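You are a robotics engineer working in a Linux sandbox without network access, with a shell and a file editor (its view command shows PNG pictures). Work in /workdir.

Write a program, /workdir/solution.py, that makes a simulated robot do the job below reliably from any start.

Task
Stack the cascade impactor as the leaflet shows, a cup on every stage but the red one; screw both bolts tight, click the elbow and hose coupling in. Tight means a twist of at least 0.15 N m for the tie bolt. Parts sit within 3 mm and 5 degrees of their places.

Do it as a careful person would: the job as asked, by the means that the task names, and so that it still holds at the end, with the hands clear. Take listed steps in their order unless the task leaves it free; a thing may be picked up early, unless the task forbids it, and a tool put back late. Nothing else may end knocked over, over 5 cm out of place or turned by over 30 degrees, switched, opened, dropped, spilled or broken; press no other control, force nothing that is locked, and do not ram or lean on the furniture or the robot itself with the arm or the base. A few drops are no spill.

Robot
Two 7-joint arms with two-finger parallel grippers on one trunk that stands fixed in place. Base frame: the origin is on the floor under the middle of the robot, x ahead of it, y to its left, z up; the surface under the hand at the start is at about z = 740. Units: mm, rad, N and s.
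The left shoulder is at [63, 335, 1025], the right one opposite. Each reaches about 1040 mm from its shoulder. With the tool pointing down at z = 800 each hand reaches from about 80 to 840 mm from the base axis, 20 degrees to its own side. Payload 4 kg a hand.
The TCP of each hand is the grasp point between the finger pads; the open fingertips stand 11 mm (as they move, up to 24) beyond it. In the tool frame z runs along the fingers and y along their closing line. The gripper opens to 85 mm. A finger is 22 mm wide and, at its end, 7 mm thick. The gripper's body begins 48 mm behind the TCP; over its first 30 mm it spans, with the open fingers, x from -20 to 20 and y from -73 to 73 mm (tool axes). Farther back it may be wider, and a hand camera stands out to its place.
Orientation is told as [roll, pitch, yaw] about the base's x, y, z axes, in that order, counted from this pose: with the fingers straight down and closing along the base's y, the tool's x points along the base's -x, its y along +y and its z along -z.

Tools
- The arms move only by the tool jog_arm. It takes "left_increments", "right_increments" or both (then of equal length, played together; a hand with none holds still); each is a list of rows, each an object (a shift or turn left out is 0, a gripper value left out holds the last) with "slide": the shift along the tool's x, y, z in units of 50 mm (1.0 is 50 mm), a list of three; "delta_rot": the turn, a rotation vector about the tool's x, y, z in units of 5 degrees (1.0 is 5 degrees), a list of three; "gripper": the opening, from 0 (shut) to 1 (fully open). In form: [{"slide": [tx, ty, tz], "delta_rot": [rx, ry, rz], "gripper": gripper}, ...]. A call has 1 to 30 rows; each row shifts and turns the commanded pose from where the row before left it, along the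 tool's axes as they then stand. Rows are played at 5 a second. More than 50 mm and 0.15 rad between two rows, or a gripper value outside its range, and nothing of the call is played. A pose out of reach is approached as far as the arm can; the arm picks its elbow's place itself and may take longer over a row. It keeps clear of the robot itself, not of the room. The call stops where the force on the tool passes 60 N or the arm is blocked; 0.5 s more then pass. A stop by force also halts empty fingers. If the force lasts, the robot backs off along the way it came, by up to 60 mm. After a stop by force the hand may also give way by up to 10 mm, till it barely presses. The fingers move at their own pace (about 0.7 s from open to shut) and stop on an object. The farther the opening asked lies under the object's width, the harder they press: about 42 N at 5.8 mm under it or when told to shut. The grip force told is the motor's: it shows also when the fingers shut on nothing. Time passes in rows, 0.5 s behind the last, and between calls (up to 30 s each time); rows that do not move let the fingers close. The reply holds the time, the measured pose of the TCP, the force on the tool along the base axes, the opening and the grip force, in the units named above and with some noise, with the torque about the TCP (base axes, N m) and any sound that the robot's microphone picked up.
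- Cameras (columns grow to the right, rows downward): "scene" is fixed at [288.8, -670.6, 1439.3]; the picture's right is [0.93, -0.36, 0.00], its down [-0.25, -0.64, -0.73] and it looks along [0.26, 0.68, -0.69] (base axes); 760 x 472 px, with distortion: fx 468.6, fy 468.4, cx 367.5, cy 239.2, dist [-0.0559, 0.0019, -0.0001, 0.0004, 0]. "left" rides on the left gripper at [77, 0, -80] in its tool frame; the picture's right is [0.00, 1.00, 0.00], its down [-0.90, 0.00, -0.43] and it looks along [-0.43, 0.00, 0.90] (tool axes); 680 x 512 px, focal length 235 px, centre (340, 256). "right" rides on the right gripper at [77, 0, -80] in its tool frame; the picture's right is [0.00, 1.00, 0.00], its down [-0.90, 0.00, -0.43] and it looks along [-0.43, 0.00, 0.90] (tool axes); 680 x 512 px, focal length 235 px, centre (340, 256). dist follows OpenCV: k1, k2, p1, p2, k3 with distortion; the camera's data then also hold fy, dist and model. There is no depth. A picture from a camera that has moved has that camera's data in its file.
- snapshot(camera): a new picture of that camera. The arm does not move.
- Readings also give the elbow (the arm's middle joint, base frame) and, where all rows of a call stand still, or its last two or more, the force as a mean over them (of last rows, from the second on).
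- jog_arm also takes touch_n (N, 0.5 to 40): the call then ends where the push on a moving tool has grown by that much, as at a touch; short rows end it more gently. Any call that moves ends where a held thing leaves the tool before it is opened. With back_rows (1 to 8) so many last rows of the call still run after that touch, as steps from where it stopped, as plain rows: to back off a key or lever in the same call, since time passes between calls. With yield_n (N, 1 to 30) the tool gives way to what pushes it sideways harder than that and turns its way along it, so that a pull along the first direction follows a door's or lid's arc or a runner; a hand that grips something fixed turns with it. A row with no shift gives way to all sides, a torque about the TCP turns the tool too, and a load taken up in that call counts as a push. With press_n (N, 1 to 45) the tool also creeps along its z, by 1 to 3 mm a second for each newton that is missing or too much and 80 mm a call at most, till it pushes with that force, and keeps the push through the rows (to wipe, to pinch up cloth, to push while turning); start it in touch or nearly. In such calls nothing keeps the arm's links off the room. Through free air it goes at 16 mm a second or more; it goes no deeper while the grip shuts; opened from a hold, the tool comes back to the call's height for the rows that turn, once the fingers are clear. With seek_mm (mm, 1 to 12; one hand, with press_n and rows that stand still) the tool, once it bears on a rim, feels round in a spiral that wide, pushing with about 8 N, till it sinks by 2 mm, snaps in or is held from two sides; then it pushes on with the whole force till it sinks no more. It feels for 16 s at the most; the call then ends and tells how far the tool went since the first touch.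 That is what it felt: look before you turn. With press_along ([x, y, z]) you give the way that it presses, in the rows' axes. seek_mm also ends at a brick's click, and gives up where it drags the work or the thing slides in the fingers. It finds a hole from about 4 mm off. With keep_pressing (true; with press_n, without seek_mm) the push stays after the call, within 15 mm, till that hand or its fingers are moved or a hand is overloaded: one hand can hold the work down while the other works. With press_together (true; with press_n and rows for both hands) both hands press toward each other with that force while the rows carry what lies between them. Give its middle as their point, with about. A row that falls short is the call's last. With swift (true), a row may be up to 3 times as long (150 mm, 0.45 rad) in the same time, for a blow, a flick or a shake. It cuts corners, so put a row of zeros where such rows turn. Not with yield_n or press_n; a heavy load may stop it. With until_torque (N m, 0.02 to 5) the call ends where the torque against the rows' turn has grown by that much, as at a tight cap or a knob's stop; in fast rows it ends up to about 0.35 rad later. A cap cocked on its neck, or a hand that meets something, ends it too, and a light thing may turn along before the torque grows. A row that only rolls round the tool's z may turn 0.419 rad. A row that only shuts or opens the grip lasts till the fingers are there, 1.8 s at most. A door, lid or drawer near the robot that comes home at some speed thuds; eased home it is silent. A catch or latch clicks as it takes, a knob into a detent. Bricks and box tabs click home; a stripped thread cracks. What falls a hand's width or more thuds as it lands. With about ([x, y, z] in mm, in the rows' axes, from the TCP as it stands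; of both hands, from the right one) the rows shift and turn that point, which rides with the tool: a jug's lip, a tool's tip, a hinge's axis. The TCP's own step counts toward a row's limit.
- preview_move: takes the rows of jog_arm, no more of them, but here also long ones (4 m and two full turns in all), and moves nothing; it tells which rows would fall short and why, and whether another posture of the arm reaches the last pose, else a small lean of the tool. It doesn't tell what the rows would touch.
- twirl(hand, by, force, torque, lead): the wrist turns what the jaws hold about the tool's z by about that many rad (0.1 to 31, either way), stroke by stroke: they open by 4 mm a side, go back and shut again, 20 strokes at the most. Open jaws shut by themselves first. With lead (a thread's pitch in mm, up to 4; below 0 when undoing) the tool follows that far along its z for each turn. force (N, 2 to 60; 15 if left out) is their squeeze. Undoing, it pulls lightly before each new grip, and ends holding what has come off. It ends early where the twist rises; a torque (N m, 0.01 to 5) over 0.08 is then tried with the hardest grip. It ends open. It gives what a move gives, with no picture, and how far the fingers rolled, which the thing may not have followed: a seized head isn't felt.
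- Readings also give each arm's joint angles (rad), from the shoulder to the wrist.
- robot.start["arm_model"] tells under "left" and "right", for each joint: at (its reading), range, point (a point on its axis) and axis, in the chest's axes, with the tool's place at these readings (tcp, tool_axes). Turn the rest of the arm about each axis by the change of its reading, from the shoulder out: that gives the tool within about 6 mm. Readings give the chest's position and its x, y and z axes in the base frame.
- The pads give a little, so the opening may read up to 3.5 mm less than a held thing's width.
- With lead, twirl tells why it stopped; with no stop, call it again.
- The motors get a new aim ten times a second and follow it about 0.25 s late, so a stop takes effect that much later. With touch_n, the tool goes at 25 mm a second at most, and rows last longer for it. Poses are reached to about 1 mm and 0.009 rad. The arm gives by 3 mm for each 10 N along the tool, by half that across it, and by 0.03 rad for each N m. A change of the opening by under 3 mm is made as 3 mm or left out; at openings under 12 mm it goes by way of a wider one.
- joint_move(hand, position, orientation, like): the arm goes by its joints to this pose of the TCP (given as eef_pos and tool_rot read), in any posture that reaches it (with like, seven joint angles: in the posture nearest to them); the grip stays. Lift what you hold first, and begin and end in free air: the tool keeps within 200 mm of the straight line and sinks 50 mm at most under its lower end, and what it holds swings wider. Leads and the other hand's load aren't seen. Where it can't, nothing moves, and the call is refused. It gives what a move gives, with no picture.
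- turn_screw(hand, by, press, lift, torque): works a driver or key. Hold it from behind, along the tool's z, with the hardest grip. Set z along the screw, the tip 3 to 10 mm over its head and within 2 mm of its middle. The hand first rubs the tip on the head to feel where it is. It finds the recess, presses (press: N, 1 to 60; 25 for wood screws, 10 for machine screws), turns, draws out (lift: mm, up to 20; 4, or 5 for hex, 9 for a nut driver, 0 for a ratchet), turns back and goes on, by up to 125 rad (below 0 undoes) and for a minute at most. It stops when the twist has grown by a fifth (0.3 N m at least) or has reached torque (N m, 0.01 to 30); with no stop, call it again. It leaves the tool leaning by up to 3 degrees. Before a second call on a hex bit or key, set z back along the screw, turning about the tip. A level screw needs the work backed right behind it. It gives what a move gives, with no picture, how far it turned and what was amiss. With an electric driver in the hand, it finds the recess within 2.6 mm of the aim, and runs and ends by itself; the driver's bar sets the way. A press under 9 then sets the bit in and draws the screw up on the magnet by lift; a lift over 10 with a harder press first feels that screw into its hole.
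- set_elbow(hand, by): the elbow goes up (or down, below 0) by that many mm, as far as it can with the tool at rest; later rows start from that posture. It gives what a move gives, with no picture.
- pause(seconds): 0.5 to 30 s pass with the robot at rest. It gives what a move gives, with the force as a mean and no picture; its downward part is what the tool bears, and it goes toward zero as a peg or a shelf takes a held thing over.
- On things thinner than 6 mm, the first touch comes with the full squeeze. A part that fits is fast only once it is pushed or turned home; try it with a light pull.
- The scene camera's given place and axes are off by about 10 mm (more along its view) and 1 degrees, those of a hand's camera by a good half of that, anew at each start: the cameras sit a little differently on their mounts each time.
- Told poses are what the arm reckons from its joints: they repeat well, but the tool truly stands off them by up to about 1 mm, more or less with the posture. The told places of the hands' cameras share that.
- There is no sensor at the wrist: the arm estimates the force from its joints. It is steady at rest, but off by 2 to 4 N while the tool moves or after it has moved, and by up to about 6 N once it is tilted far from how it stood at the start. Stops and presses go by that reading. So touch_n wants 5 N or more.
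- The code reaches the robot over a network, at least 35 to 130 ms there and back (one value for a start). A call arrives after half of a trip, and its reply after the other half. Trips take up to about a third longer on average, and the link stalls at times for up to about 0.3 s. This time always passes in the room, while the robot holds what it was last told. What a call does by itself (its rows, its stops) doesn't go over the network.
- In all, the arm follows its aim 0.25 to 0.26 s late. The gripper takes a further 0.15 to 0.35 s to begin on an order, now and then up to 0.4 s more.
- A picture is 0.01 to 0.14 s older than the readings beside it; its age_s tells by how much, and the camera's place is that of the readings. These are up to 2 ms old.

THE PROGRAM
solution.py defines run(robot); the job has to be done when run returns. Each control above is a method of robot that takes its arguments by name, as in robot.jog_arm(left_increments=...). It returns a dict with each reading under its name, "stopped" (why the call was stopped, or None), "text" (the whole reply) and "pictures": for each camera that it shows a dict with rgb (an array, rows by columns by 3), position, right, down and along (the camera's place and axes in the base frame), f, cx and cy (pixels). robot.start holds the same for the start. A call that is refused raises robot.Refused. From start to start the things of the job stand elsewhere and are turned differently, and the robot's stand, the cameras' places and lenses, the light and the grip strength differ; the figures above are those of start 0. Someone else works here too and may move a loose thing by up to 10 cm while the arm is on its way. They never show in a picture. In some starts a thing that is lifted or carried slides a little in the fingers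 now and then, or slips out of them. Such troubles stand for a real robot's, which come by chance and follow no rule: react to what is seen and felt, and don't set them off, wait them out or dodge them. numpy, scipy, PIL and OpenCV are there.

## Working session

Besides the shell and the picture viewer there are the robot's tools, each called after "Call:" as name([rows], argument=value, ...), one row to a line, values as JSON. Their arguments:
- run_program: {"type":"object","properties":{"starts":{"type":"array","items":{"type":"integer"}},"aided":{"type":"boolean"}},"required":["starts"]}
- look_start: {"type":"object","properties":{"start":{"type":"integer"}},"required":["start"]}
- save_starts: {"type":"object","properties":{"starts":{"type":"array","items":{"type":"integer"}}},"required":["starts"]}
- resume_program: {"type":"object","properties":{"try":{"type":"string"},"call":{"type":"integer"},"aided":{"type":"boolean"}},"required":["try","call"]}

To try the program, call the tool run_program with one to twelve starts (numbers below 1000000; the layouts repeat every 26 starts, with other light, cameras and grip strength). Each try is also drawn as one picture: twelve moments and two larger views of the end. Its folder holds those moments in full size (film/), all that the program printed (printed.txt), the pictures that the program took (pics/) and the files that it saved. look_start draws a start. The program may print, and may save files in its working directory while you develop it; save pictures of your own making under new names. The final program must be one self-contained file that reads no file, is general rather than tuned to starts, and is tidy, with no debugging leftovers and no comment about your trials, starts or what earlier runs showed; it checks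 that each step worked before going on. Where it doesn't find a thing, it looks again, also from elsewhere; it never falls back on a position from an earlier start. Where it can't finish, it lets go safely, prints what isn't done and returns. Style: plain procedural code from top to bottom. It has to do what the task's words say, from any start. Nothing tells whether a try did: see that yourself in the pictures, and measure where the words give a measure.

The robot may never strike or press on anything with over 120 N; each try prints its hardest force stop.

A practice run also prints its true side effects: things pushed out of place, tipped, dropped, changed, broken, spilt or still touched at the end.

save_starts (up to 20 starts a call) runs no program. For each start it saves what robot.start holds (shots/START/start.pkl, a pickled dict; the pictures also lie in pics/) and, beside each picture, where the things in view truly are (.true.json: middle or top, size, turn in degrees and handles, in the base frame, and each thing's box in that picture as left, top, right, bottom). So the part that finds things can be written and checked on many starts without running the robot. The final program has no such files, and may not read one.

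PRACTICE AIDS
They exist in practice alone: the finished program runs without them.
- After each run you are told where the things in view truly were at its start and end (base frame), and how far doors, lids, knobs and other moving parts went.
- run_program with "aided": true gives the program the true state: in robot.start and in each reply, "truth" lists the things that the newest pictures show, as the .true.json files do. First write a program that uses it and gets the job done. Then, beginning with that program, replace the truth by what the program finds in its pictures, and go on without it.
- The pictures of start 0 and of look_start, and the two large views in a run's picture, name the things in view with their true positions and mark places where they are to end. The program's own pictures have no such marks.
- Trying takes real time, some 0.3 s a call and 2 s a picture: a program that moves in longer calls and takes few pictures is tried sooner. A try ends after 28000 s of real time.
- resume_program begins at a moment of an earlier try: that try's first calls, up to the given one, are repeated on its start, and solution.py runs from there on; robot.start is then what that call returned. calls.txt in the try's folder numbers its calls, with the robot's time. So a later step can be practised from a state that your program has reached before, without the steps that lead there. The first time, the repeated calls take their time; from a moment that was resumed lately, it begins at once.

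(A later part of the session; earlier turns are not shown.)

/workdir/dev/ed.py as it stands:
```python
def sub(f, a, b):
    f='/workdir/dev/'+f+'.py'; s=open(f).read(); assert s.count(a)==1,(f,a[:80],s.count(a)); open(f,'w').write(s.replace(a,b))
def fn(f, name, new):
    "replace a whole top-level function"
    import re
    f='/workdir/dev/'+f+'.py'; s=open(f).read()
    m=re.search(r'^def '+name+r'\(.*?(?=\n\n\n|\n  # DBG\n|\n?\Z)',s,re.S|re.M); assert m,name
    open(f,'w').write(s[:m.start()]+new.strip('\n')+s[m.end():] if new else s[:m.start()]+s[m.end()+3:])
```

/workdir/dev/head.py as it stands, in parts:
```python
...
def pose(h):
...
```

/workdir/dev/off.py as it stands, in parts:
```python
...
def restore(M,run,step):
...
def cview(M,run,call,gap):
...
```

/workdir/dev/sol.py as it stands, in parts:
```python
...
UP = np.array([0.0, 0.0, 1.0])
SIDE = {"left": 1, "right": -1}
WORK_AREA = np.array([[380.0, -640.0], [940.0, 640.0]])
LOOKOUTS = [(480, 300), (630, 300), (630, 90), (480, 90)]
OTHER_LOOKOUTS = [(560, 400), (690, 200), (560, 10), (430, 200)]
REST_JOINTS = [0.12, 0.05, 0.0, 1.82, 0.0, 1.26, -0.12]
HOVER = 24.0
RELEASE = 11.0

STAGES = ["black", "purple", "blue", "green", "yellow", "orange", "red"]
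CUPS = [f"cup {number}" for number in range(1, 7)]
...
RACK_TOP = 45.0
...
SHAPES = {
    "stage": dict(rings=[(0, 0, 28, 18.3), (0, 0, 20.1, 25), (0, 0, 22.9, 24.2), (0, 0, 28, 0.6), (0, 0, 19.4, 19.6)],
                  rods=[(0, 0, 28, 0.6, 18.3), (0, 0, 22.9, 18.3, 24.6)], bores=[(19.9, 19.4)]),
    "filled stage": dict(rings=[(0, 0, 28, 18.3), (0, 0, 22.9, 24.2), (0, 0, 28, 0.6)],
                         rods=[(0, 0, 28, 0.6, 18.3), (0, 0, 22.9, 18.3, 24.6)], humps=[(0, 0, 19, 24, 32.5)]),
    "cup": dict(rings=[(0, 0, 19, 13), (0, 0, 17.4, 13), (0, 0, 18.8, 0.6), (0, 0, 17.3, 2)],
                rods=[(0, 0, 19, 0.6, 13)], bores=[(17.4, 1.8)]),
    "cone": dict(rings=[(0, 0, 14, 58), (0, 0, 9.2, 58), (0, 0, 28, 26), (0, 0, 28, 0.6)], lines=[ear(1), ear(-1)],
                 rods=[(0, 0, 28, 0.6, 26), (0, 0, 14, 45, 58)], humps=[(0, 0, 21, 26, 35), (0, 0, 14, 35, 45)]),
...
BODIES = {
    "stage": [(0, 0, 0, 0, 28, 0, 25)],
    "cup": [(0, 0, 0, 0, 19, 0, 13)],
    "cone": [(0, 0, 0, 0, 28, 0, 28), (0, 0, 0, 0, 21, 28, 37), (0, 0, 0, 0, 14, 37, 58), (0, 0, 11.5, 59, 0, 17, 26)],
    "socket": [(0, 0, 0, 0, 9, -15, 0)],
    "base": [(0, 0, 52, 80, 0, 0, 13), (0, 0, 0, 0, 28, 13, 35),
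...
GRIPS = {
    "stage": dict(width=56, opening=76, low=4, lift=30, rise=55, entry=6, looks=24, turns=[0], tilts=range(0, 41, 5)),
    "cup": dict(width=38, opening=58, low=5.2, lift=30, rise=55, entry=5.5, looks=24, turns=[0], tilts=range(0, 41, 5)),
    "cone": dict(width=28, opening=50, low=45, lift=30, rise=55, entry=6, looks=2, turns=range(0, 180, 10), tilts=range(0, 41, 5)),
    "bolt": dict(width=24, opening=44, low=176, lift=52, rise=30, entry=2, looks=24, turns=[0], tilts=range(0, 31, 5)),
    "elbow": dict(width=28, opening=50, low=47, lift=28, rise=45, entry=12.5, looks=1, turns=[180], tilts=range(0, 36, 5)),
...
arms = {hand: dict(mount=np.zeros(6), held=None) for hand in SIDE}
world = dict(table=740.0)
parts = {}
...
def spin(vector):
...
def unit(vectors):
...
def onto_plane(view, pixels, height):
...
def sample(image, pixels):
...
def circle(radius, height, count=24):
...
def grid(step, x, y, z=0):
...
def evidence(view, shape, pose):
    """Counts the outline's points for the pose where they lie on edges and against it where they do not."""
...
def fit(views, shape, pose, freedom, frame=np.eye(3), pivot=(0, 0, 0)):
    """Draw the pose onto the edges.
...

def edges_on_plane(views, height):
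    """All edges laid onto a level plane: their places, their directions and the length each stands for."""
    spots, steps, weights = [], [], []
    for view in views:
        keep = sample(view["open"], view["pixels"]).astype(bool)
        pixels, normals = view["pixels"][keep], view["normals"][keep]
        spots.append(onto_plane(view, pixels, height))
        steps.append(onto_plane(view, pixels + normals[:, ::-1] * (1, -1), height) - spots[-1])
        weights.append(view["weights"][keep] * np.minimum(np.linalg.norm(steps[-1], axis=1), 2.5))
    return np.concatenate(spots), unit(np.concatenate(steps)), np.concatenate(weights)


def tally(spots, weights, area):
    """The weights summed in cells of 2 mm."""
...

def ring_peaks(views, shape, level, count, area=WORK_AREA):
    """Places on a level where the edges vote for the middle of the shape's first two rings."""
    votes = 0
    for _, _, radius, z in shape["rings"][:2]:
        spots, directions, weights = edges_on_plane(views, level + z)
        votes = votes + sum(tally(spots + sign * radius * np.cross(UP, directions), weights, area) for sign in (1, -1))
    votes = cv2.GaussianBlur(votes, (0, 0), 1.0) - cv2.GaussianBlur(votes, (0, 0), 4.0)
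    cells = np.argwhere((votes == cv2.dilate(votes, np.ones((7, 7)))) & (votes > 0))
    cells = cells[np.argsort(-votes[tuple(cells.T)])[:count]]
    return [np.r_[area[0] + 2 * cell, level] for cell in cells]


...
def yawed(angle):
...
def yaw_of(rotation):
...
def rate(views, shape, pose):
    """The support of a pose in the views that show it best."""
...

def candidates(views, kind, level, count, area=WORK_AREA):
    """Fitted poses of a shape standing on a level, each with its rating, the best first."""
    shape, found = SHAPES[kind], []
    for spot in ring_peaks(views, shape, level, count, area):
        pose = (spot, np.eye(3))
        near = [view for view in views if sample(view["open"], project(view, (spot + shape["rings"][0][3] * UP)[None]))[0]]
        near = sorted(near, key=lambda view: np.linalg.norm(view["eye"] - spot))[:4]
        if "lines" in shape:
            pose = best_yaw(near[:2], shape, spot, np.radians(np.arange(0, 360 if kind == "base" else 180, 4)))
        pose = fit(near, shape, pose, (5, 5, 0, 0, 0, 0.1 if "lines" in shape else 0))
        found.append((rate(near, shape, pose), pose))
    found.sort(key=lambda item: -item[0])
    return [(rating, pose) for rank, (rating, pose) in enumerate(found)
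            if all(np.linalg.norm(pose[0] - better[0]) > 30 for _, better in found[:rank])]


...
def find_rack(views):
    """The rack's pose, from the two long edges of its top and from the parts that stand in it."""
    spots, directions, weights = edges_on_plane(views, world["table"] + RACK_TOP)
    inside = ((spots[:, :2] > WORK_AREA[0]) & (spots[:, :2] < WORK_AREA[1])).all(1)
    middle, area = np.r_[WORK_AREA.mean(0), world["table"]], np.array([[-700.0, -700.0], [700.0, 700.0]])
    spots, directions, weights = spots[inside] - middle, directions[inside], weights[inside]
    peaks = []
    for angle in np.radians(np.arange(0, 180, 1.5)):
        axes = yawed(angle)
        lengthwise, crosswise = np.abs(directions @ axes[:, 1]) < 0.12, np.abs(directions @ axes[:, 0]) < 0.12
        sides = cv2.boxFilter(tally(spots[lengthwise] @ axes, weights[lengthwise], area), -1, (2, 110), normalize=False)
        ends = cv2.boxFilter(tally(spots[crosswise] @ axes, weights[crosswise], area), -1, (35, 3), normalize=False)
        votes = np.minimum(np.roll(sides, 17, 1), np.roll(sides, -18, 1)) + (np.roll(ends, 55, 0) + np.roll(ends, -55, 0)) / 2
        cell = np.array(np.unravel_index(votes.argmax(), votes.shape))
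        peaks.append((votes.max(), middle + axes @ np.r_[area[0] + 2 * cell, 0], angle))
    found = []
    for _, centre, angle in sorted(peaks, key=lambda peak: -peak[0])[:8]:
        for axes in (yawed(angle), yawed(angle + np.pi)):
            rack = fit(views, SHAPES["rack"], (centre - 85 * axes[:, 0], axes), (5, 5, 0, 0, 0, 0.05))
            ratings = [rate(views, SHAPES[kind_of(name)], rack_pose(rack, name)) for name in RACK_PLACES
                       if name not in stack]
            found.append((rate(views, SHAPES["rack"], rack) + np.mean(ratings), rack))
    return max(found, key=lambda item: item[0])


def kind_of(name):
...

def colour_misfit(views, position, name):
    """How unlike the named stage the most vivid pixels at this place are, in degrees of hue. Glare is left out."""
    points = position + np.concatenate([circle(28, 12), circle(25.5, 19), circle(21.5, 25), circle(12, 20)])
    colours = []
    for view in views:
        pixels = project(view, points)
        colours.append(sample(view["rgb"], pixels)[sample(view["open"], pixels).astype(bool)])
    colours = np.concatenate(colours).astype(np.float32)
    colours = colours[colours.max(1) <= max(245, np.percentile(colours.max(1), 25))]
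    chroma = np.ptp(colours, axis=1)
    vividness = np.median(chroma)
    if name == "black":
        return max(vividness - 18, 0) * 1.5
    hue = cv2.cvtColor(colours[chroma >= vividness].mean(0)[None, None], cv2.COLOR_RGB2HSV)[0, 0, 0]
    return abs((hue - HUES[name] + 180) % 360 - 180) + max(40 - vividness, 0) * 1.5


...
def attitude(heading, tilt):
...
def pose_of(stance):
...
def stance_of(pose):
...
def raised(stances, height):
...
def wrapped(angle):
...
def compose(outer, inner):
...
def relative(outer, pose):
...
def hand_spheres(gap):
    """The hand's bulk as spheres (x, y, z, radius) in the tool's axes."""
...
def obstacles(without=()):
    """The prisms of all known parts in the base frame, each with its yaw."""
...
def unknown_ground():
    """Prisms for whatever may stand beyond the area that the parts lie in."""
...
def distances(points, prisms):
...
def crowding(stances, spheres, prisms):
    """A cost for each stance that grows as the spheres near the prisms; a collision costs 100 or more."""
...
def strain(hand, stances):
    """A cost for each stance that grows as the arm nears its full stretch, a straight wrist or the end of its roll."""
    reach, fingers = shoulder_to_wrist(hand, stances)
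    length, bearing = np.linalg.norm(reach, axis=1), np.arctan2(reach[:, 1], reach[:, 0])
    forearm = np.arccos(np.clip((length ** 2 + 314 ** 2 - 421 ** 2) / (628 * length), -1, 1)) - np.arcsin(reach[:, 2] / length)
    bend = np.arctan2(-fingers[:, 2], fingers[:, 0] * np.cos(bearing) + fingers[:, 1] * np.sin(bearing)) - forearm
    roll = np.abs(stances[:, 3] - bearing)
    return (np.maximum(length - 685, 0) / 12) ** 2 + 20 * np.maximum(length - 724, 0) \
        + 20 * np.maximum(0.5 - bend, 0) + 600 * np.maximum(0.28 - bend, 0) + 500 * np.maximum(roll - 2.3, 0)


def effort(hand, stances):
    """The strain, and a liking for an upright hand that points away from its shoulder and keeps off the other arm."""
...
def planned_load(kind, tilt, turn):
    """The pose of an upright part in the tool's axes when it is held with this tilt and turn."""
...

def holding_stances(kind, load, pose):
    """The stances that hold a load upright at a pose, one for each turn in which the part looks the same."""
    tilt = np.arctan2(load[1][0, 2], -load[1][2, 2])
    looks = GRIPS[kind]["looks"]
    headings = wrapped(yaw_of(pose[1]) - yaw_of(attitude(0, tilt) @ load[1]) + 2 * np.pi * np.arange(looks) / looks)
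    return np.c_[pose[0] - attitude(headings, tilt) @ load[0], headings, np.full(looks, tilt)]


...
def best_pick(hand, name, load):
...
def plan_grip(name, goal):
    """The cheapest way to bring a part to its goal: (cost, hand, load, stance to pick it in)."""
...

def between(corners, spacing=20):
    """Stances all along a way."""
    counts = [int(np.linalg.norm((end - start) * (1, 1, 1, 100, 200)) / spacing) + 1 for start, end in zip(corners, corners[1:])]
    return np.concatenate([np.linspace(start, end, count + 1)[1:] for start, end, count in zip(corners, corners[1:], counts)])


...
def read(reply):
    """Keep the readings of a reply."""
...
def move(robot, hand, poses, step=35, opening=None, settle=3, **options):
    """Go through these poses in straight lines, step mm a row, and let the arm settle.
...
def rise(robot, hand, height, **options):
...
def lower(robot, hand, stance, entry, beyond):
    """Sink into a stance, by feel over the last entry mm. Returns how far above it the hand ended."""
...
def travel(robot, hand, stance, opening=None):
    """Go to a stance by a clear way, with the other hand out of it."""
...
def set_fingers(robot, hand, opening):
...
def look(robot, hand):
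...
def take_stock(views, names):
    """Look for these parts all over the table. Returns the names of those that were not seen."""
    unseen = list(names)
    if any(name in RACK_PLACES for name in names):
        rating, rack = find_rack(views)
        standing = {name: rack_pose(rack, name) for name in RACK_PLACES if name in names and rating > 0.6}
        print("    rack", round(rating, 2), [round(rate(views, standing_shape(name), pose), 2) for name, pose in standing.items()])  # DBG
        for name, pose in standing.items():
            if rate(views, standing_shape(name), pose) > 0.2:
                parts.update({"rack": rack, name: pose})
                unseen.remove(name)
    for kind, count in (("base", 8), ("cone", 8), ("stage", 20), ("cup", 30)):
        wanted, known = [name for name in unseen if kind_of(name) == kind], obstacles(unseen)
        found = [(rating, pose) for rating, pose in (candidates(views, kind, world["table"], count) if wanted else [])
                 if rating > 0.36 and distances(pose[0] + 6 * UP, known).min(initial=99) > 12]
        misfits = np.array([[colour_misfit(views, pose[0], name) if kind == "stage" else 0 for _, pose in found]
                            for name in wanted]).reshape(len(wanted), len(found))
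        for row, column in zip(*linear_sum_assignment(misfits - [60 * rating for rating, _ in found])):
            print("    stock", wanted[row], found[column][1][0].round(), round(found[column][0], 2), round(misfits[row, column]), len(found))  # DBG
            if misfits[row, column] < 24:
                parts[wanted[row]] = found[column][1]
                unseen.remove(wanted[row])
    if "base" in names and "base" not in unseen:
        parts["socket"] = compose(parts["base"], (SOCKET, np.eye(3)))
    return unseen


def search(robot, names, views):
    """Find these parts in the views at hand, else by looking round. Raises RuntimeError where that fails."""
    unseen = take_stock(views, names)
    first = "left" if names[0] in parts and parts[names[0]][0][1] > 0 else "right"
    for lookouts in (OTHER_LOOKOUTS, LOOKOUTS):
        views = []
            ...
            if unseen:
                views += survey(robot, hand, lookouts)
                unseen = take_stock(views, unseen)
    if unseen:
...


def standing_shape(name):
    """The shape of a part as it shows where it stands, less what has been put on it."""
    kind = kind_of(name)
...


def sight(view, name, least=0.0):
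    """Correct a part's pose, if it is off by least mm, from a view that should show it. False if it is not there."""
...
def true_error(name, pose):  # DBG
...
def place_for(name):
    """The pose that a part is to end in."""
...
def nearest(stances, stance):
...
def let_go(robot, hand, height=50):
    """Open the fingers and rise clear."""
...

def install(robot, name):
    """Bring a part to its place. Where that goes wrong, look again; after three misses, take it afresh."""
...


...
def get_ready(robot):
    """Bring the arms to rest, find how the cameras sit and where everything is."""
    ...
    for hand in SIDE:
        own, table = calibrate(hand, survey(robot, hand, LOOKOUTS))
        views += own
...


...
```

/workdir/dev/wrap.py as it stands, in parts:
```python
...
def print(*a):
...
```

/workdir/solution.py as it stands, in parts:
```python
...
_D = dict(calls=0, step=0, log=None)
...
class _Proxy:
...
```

View /workdir/view/a.png

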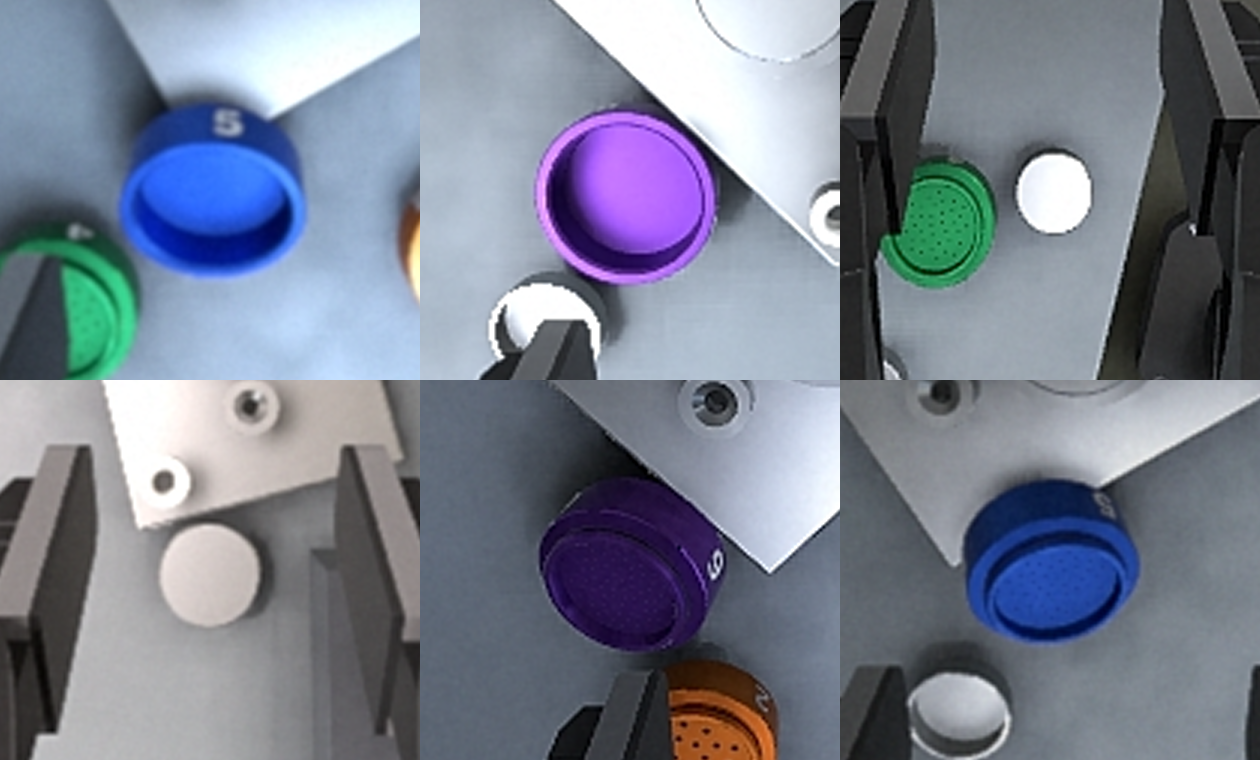

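```bash
cd /workdir
cat > /tmp/e1.py <<'EOF'
import sys; sys.path.insert(0,'/workdir/dev')
from ed import *
sub('p1','''    "cone": dict(rings=[(0, 0, 14, 58)''','''    "overturned stage": dict(rings=[(0, 0, 28, 24.4), (0, 0, 23.3, 25), (0, 0, 28, 6.7), (0, 0, 23.3, 9)],
                             rods=[(0, 0, 28, 6.7, 24.4), (0, 0, 22.9, 0.4, 6.7)], bores=[(23.2, 8.8)]),
    "overturned cup": dict(rings=[(0, 0, 18.8, 12.6), (0, 0, 19, 0)], rods=[(0, 0, 19, 0, 12.4)]),
    "cone": dict(rings=[(0, 0, 14, 58)''')
sub('p1','RELEASE = 11.0\n','RELEASE = 11.0\nFORWARD, BACKWARD = np.radians([50, -40])\n')
fn('p1','edges_on_plane','''
def edges_on_plane(views, height, area):
    """The edges within an area, laid onto a level plane: places, directions, the length each stands for, and eyes."""
    edges = []
    for view in views:
        spots = onto_plane(view, view["pixels"], height)
        steps = onto_plane(view, view["pixels"] + view["normals"][:, ::-1] * (1, -1), height) - spots
        weights = view["weights"] * np.minimum(np.linalg.norm(steps, axis=1), 2.5)
        keep = sample(view["open"], view["pixels"]) & ((spots[:, :2] > area[0]) & (spots[:, :2] < area[1])).all(1)
        edges.append([each[keep > 0] for each in (spots, unit(steps), weights, np.tile(view["eye"], (len(spots), 1)))])
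    return [np.concatenate(each) for each in zip(*edges)]
''')
fn('p1','ring_peaks','''
def ring_votes(edges, shape, axis, levels, area):
    """For each level, a map of how the edges vote for the shape's origin by its first two rings, set across this axis."""
    spots, directions, weights, eyes = edges
    rays, maps = (spots - eyes) / (spots - eyes)[:, 2:], []
    inward = np.cross(axis, unit(np.cross(axis, np.cross(rays, directions))))
    sources = [eyes + sign * radius * inward - z * axis for _, _, radius, z in shape["rings"][:2] for sign in (1, -1)]
    for level in levels:
        votes = sum(tally(source + rays * (level - source[:, 2:]), weights, area) for source in sources)
        maps.append(cv2.GaussianBlur(votes, (0, 0), 1.0) - cv2.GaussianBlur(votes, (0, 0), 4.0))
    return np.array(maps)


def ring_peaks(views, shape, level, count):
    """The likeliest places of a round shape that stands upright on a level."""
    edges = edges_on_plane(views, level + shape["rings"][0][3], WORK_AREA + [[-30], [30]])
    votes = ring_votes(edges, shape, UP, [level], WORK_AREA)[0]
    cells = np.argwhere((votes == cv2.dilate(votes, np.ones((7, 7)))) & (votes > 0))
    cells = cells[np.argsort(-votes[tuple(cells.T)])[:count]]
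    return [np.r_[WORK_AREA[0] + 2 * cell, level] for cell in cells]
''')
sub('p1','def candidates(views, kind, level, count, area=WORK_AREA):','def candidates(views, kind, level, count):')
sub('p1','ring_peaks(views, shape, level, count, area):\n        pose','ring_peaks(views, shape, level, count):\n        pose')
sub('p1','''    spots, directions, weights = edges_on_plane(views, world["table"] + RACK_TOP)
    inside = ((spots[:, :2] > WORK_AREA[0]) & (spots[:, :2] < WORK_AREA[1])).all(1)
''','''    spots, directions, weights, _ = edges_on_plane(views, world["table"] + RACK_TOP, WORK_AREA)
''')
sub('p1','''    spots, directions, weights = spots[inside] - middle, directions[inside], weights[inside]
    peaks = []
''','''    spots, peaks = spots - middle, []
''')
sub('p1','def colour_misfit(views, position, name):','def colour_misfit(views, pose, name):')
sub('p1','points = position + np.concatenate([circle(28, 12), circle(25.5, 19), circle(21.5, 25), circle(12, 20)])','points = pose[0] + np.concatenate([circle(28, 12), circle(25.5, 19), circle(21.5, 25), circle(12, 20)]) @ pose[1].T')
sub('p3','colour_misfit(views, pose[0], name)','colour_misfit(views, pose, name)')

fn('p2','holding_stances','''
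def lean_of(pose):
    return np.arccos(np.clip(pose[1][2, 2], -1, 1))


def holding_stances(kind, load, pose):
    """The stances that hold a load at a pose: one for each turn in which the part looks the same, two if it leans."""
    tilt, looks, axis = np.arctan2(load[1][0, 2], -load[1][2, 2]), GRIPS[kind]["looks"], pose[1][:, 2]
    if lean_of(pose) > 0.1:
        headings, tilts = np.arctan2(axis[1], axis[0]) + np.array([0, np.pi]), tilt + np.array([-1, 1]) * lean_of(pose)
    else:
        headings = yaw_of(pose[1]) - yaw_of(attitude(0, tilt) @ load[1]) + 2 * np.pi * np.arange(looks) / looks
        tilts = np.full(looks, tilt)
    return np.c_[pose[0] - attitude(headings, tilts) @ load[0], wrapped(headings), tilts]
''')
sub('p2','''    """A cost for each stance that grows as the arm nears its full stretch, a straight wrist or the end of its roll."""''','''    """A cost for each stance that grows as the arm nears its full stretch, a straight wrist or the end of roll or tilt."""''')
sub('p2','''        + 20 * np.maximum(0.5 - bend, 0) + 600 * np.maximum(0.28 - bend, 0) + 500 * np.maximum(roll - 2.3, 0)''','''        + 20 * np.maximum(0.5 - bend, 0) + 600 * np.maximum(0.28 - bend, 0) + 500 * np.maximum(roll - 2.3, 0) \\
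        + 2000 * np.abs(stances[:, 4] - np.clip(stances[:, 4], BACKWARD, FORWARD))''')
sub('p2','''def between(corners''','''def free_spot(hand, name, tilts):
    """A clear place on the table for a part, and the heading in which the hand can take all these tilts there."""
    kind, prisms, (low, high) = kind_of(name), np.r_[obstacles([name]), unknown_ground()], world["bounds"]
    spots = grid(20, *(high - low) / 2) + np.r_[(low + high) / 2, world["table"]]
    spots = spots[distances(spots + 6 * UP, prisms).min(1) > GRIPS[kind]["width"] / 2 + 14]
    spheres, choices = hand_spheres(GRIPS[kind]["opening"]), []
    for spot in spots:
        stances = [holding_stances(kind, planned_load(kind, tilt, 0), (spot, np.eye(3))) for tilt in tilts]
        costs = np.max([effort(hand, each) + strain(hand, raised(each, 55)) for each in stances], axis=0)
        if costs.min() < 100:
            costs += np.max([crowding(each, spheres, prisms) for each in stances], axis=0)
        choices.append((costs.min() + np.linalg.norm(spot - parts[name][0]) / 100, spot, stances[0][costs.argmin()]))
    return min(choices, key=lambda choice: choice[0])


def between(corners''')
fn('p3','take','''
def grasp(robot, hand, name, stance):
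    """Close the fingers on the part between them and lift it."""
    arm, grip = arms[hand], GRIPS[kind_of(name)]
    set_fingers(robot, hand, grip["width"] - 7)
    print("    gap", arm["gap"], "q", np.round(world["reply"][hand + "_joint angles"], 2))  # DBG
    if abs(arm["gap"] - grip["width"]) > 2.5:
        raise RuntimeError(f"the fingers did not close on {name}")
    position, rotation = relative(arm["pose"], parts[name])
    squared = spin(np.cross(rotation[:, 2], rotation[:, 2] * (1, 0, 1))) @ rotation
    arm.update(held=name, misses=0, load=(position * (1, 0, 1), squared))
    rise(robot, hand, grip["lift"], step=12, settle=0)


def take(robot, name):
    """Pick a part up. Returns the hand that holds it."""
    grip = GRIPS[kind_of(name)]
    for _ in range(4):
        cost, hand, load, stance = plan_grip(name, place_for(name))
        print(f"{name} t={world['reply']['clock']} {hand} cost {cost:.1f} at {stance[:3].round()} {np.degrees(stance[3:]).round()}")  # DBG
        if cost > 150:
            raise RuntimeError(f"no hand can get at {name}")
        travel(robot, hand, raised(stance, grip["rise"]), grip["opening"])
        view, before = look(robot, hand), parts[name]
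        if not sight(view, name):
            search(robot, [name], [view])
        elif np.linalg.norm(parts[name][0] - before[0]) < 8:
            break
    else:
        raise RuntimeError(f"{name} does not stay where it is seen")
    stance = nearest(holding_stances(kind_of(name), load, parts[name]), stance)
    if lower(robot, hand, stance, min(grip["rise"] - 14, 22), 0) > 2.5:
        raise RuntimeError(f"the fingers met something on the way down to {name}")
    grasp(robot, hand, name, stance)
    return hand
''')
sub('p3','''def install(robot, name):''','''def other_face(kind, pose):
    """The pose of a stage or cup, taken as a plain disc, told from its other face."""
    return compose(pose, (BODIES[kind][0][-1] * UP, spin([np.pi, 0, 0])))


def set_down(robot, hand, pose, heading):
    """Lay the held part on the table in this pose and open the fingers a little."""
    arm = arms[hand]
    name, kind = arm["held"], kind_of(arm["held"])
    stance = nearest(holding_stances(kind, arm["load"], pose), heading)
    if np.linalg.norm(stance[:2] - arm["aim"][0][:2]) > 50:
        travel(robot, hand, raised(stance, 30))
    if lower(robot, hand, stance, 8, 5) > 8:
        raise RuntimeError(f"there is something under {name}")
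    arm["held"], parts[name] = None, pose
    set_fingers(robot, hand, GRIPS[kind]["width"] + RELEASE)


def turn_over(robot, hand, name, heading):
    """Turn over the disc between the open fingers: onto its rim, where they take a new grip, and on from there."""
    kind, flat = kind_of(name), parts[name]
    radius, height = BODIES[kind][0][4], BODIES[kind][0][-1]
    rim = compose((flat[0], yawed(heading[3])), (np.array([-height / 2, 0, radius]), spin([0, np.pi / 2, 0])))
    for start, tilt, end in ((flat, FORWARD, rim), (other_face(kind, rim), BACKWARD, flat)):
        parts[name] = start
        stance = nearest(holding_stances(kind, planned_load(kind, tilt, 0), start), heading)
        move(robot, hand, [pose_of(raised(corner, 8)) for corner in (stance_of(arms[hand]["aim"]), stance)], settle=0)
        lower(robot, hand, stance, 2, 0)
        grasp(robot, hand, name, stance)
        set_down(robot, hand, end, heading)


def stand_up(robot, name, overturned):
    """Lay a stage or cup that has fallen badly flat on a free spot, right side up."""
    kind, grip = kind_of(name), GRIPS[kind_of(name)]
    cost, stance, hand, tilt = min(((*best_pick(hand, name, planned_load(kind, tilt, 0)), hand, tilt) for hand in SIDE
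                                    for tilt in np.linspace(BACKWARD, FORWARD, 19)), key=lambda choice: choice[0] + 4 * choice[3] ** 2)
    room, spot, heading = free_spot(hand, name, np.linspace(BACKWARD, FORWARD, 4) if overturned else [tilt])
    print(f"stand up {name} {overturned} t={world['reply']['clock']} {hand} cost {cost:.1f} at {stance[:3].round()} {np.degrees(stance[3:]).round()} tilt {np.degrees(tilt):.0f} room {room:.1f} {spot.round()} {np.degrees(heading[3]):.0f}")  # DBG
    if max(cost, room) > 150:
        raise RuntimeError(f"there is no room to stand {name} up")
    travel(robot, hand, raised(stance, grip["rise"]), grip["opening"])
    if lower(robot, hand, stance, 35, 0) > 5:
        raise RuntimeError(f"the fingers met something on the way down to {name}")
    grasp(robot, hand, name, stance)
    set_down(robot, hand, (spot, np.eye(3)), heading)
    if overturned:
        turn_over(robot, hand, name, heading)
    rise(robot, hand, grip["rise"], step=15)


def install(robot, name):''')
fn('p3','survey','''
def survey(robot, hand, lookouts, lowest=245):
    """Pictures from above these spots, with the fingers now wide and now narrow."""
    views = []
    for (x, y), opening in zip(lookouts, (85, 36, 85, 36)):
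        stances = np.array([(x, y, world["table"] + z, 0, 0.26) for z in range(lowest, 370, 20)])
        costs = stances[:, 2] / 50 + strain(hand, stances) + crowding(stances, hand_spheres(85), obstacles())
        travel(robot, hand, stances[costs.argmin()], opening)
        views.append(look(robot, hand))
    return views
''')
sub('p3','views += survey(robot, hand, lookouts)','views += survey(robot, hand, lookouts * (1, SIDE[hand]))')
sub('p3','survey(robot, hand, LOOKOUTS))','survey(robot, hand, LOOKOUTS * (1, SIDE[hand])))')
sub('p1','''LOOKOUTS = [(480, 300), (630, 300), (630, 90), (480, 90)]
OTHER_LOOKOUTS = [(560, 400), (690, 200), (560, 10), (430, 200)]''','''LOOKOUTS = np.array([(480, 300), (630, 300), (630, 90), (480, 90)])
OTHER_LOOKOUTS = np.array([(560, 400), (690, 200), (560, 10), (430, 200)])
CLOSE_LOOKOUTS = np.array([(-110, -55), (-25, -55), (-25, 55), (-110, 55)])''')
EOF
python /tmp/e1.py && dev/build.sh; cat dev/t10.py | head -40
```

```text
1488 solution.py
from t4 import *
import t4
log=[]
_pw=M.plan_way
def pw(h,g,op):
    w=_pw(h,g,op); a=M.arms[h]
    if a['held']:
        st=M.between([M.stance_of(a['aim'])]+list(w),5); ld=M.load_spheres(a['held'],a['load']); pr=M.obstacles([a['held']])
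        fall=st[:,2]+(M.attitude(0,st[:,4])[:,2]@ld[:,:3].T).min(1)-M.world['table']
        sp=np.r_[M.hand_spheres(a['gap']),ld]
        cen=st[:,None,:3]+sp[:,:3]@M.attitude(st[:,3],st[:,4]).transpose(0,2,1)
        cl=(M.distances(cen,pr)-sp[:,3:]).min()
        over=M.hazard(st,ld,pr)-fall/60>0.9
        log.append(f"{a['held'][:5]} L{len(st)*5} low{(fall<52).mean():.1f} over{over.mean():.1f} cl{cl:.0f}")
    return w
M.plan_way=pw
for s in sys.argv[1:]:
    st=pickle.load(open(f'/workdir/runs/021_start{s}/state_01.pkl','rb')); log.clear()
    sim(st['parts'],st['world'],s); print('   ',' | '.join(log))
```

```bash
cd /workdir; cat > /tmp/e2.py <<'EOF'
import sys; sys.path.insert(0,'/workdir/dev')
from ed import *
sub('p3','''def standing_shape(name):''','''def find_fallen(views, name):
    """Look for a stage or cup near its last place, in any way that it may lie.

    Returns the likeliest: its rating, its pose with the upper face up, and whether that face is the underside.
    """
    kind, known = kind_of(name), obstacles([name])
    middle, area = BODIES[kind][0][-1] / 2, parts[name][0][:2] + [[-150], [150]]
    edges, levels, guesses = edges_on_plane(views, world["table"] + 15, area), world["table"] + np.arange(0, 41, 4), []
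    for lean in np.radians(np.arange(0, 91, 15)):
        for direction in circle(1, 0, int(24 * np.sin(lean)) + 1):
            rotation = spin(lean * direction)
            for shape in (SHAPES[kind], SHAPES["overturned " + kind]):
                votes = ring_votes(edges, shape, rotation[:, 2], levels, area)
                cells = np.argwhere(votes > 0.25 * votes.max())
                spots = np.c_[area[0] + 2 * cells[:, 1:], levels[cells[:, 0]]]
                strengths = votes[tuple(cells.T)] * (distances(spots + middle * rotation[:, 2], known).min(1) > 3)
                guesses.append((strengths.max(), shape, (spots[strengths.argmax()], rotation)))
    found = []
    for _, shape, pose in sorted(guesses, key=lambda guess: -guess[0])[:24]:
        pose = fit(views, shape, pose, (5, 5, 5, 0.2, 0.2, 0), pose[1], middle * UP)
        if distances(pose[0] + middle * pose[1][:, 2], known).min() > 3 and (kind == "cup" or colour_misfit(views, pose, name) < 24):
            found.append((sum(evidence(view, shape, pose).sum() for view in views), shape, pose))
    world["found"] = sorted(found, key=lambda item: -item[0])  # DBG
    if not found:
        return 0.0, None, False
    _, shape, pose = max(found, key=lambda item: item[0])
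    return rate(views, shape, pose), pose, shape is not SHAPES[kind]


def standing_shape(name):''')
sub('p3','''def install(robot, name):''','''def look_round(robot, name):
    """Look closely round the last place of a stage or cup, and stand it up if need be. False if it is not there."""
    spot = np.clip(parts[name][0][:2], (450, -600), (800, 600))
    views = survey(robot, "left" if spot[1] > 0 else "right", spot + CLOSE_LOOKOUTS, 105)
    rating, pose, overturned = find_fallen(views, name)
    print(f"fallen {name} r={rating:.2f} over {overturned}", pose and (f"lean {np.degrees(lean_of(pose)):.0f} at {pose[0].round()}", true_error(name, pose)))  # DBG
    if rating < 0.36:
        return False
    parts[name] = pose
    if overturned or lean_of(pose) > 0.1 or pose[0][2] > world["table"] + 5:
        stand_up(robot, name, overturned)
    parts[name] = (np.r_[parts[name][0][:2], world["table"]], np.eye(3))
    return True


def install(robot, name):''')
EOF
python /tmp/e2.py; cat > dev/fliptest.py <<'EOF'

def run(robot):
    np.set_printoptions(suppress=True, legacy="1.25", linewidth=200)
    _D.update(log=open("log.txt", "w", buffering=1), t0=_t.time())
    try:
        _flips(_Proxy(robot))
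    except Exception:
        print(_tb.format_exc()); _b.print(_tb.format_exc()[-500:])


_find = find_fallen
def find_fallen(views, name):
    state = dict(arms=arms, world={k: v for k, v in world.items() if k not in ("reply", "found")}, parts=parts, stack=stack, calls=_D["calls"], name=name,
                 views=[{k: v for k, v in view.items() if k != "tree"} for view in views])
    _p.dump(state, open(f"fallen_{_D['calls']}.pkl", "wb"))
    return _find(views, name)


def _truth(robot, name):
    hand = next(h for h in SIDE if not arms[h]["parked"])
    look(robot, hand)
    kind = kind_of(name)
    near = [t for t in world["truth"] if (name in t["name"] if kind == "stage" else "cup" in t["name"])]
    near.sort(key=lambda t: np.linalg.norm(np.array(t["centre"]) - parts[name][0]))
    return near and ((np.array(near[0]["centre"]) - parts[name][0]).round(), near[0]["tilt"])


def _drop(robot, name, rng):
    kind = kind_of(name)
    tilt = rng.choice([0.1, 0.3, 0.5])
    load = planned_load(kind, tilt, 0)
    cost, stance, hand = min(((*best_pick(hand, name, load), hand) for hand in SIDE), key=lambda c: c[0])
    travel(robot, hand, raised(stance, 55), GRIPS[kind]["opening"]); lower(robot, hand, stance, 22, 0); grasp(robot, hand, name, stance)
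    for _ in range(200):
        if rng.random() < 0.6:
            x, y = rng.choice([-1, 1], 2) * ((52 + rng.uniform(-12, 12), rng.uniform(0, 80)) if rng.random() < 0.5 else (rng.uniform(0, 52), 80 + rng.uniform(-12, 12)))
            spot = parts["base"][0] + (x, y, 40)
        else:
            other = parts[rng.choice([n for n in STAGES + CUPS if n != name and n in parts])][0]
            spot = other + circle(rng.uniform(10, 35), 35, 24)[rng.integers(24)]
        st = holding_stances(kind, arms[hand]["load"], (spot, np.eye(3)))
        c = effort(hand, st) + crowding(st, hand_spheres(80), obstacles([name]))
        if c.min() < 15: break
    travel(robot, hand, st[c.argmin()])
    parts[name] = (np.r_[spot[:2], world["table"]], np.eye(3))
    let_go(robot, hand)


def _flips(robot):
    get_ready(robot)
    rng = np.random.default_rng(int(parts["red"][0][0]))
    names = [n for pair in zip(rng.permutation(CUPS), rng.permutation(STAGES)) for n in pair]
    for k, name in enumerate(map(str, names)):
        if _t.time() - _D["t0"] > 1300: break
        try:
            mode = int(rng.integers(3)) if k > 1 else 0
            if mode < 2:
                stand_up(robot, name, True)
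                print(f"== {name} flipped", _truth(robot, name))
            if mode > 0:
                _drop(robot, name, rng)
            ok = look_round(robot, name)
            print(f"== {name} mode {mode} found {ok}", _truth(robot, name))
        except RuntimeError as e:
            print("== TROUBLE", name, e, _D["calls"])
            for hand, arm in arms.items():
                if not arm["parked"]: let_go(robot, hand)
            parts[kind_of(name) + " ghost " + name] = parts.pop(name)
EOF
dev/build.sh; cat dev/fliptest.py >> solution.py; python -m py_compile solution.py
cat > /tmp/t.py <<'EOF'
import sys; sys.path.insert(0,'/workdir/dev')
from off import *
import sol as M
for s in (16,21,25):
    restore(M,f'028_start{s}',1)
    for h in M.SIDE:
        t=time.time(); r=M.free_spot(h,'blue',np.linspace(M.BACKWARD,M.FORWARD,4)); print(s,h,round(r[0],1),r[1].round(),np.degrees(r[2][3:]).round(),round(time.time()-t,1))
# regression of the survey
restore(M,'028_start16',1); old=dict(M.parts); M.parts.clear()
V=[cview(M,'028_start16',c,g) for c,g in zip([int(m) for m in re.findall(r'\[(\d+)\] pic',open('/workdir/runs/028_start16/log.txt').read())][:8],(85.2,36,85.2,36)*2)]
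print(M.take_stock(V,["base", "cone", *M.STAGES, *M.RACK_PLACES, *M.CUPS]), max(np.linalg.norm(old[n][0]-M.parts[n][0]) for n in old))
t=time.time(); r=M.find_fallen(V[:4],'red'); print(r[0],r[1][0],M.parts['red'][0],r[2],time.time()-t)
EOF
python /tmp/t.py | grep -v stock
```

```text
1532 solution.py
16 left 5.9 [463. -31. 740.] [-120.  -40.] 0.7
16 right 6.1 [463. -31. 740.] [105. -40.] 0.8
21 left 7.4 [636. 230. 740.] [-90. -40.] 1.2
21 right 10.0 [496. -30. 740.] [105. -40.] 0.9
25 left 5.3 [635. 190. 740.] [ 60. -40.] 1.5
25 right 8.8 [455.  50. 740.] [135. -40.] 0.9
    rack 1.02 [0.45, 0.4, 0.68, 0.45]
[] 356.8617562907961
0.610978293425031 [642.17164081 269.57175932 739.77037437] [641.91781088 269.57984053 739.88993388] False 11.48780369758606
```

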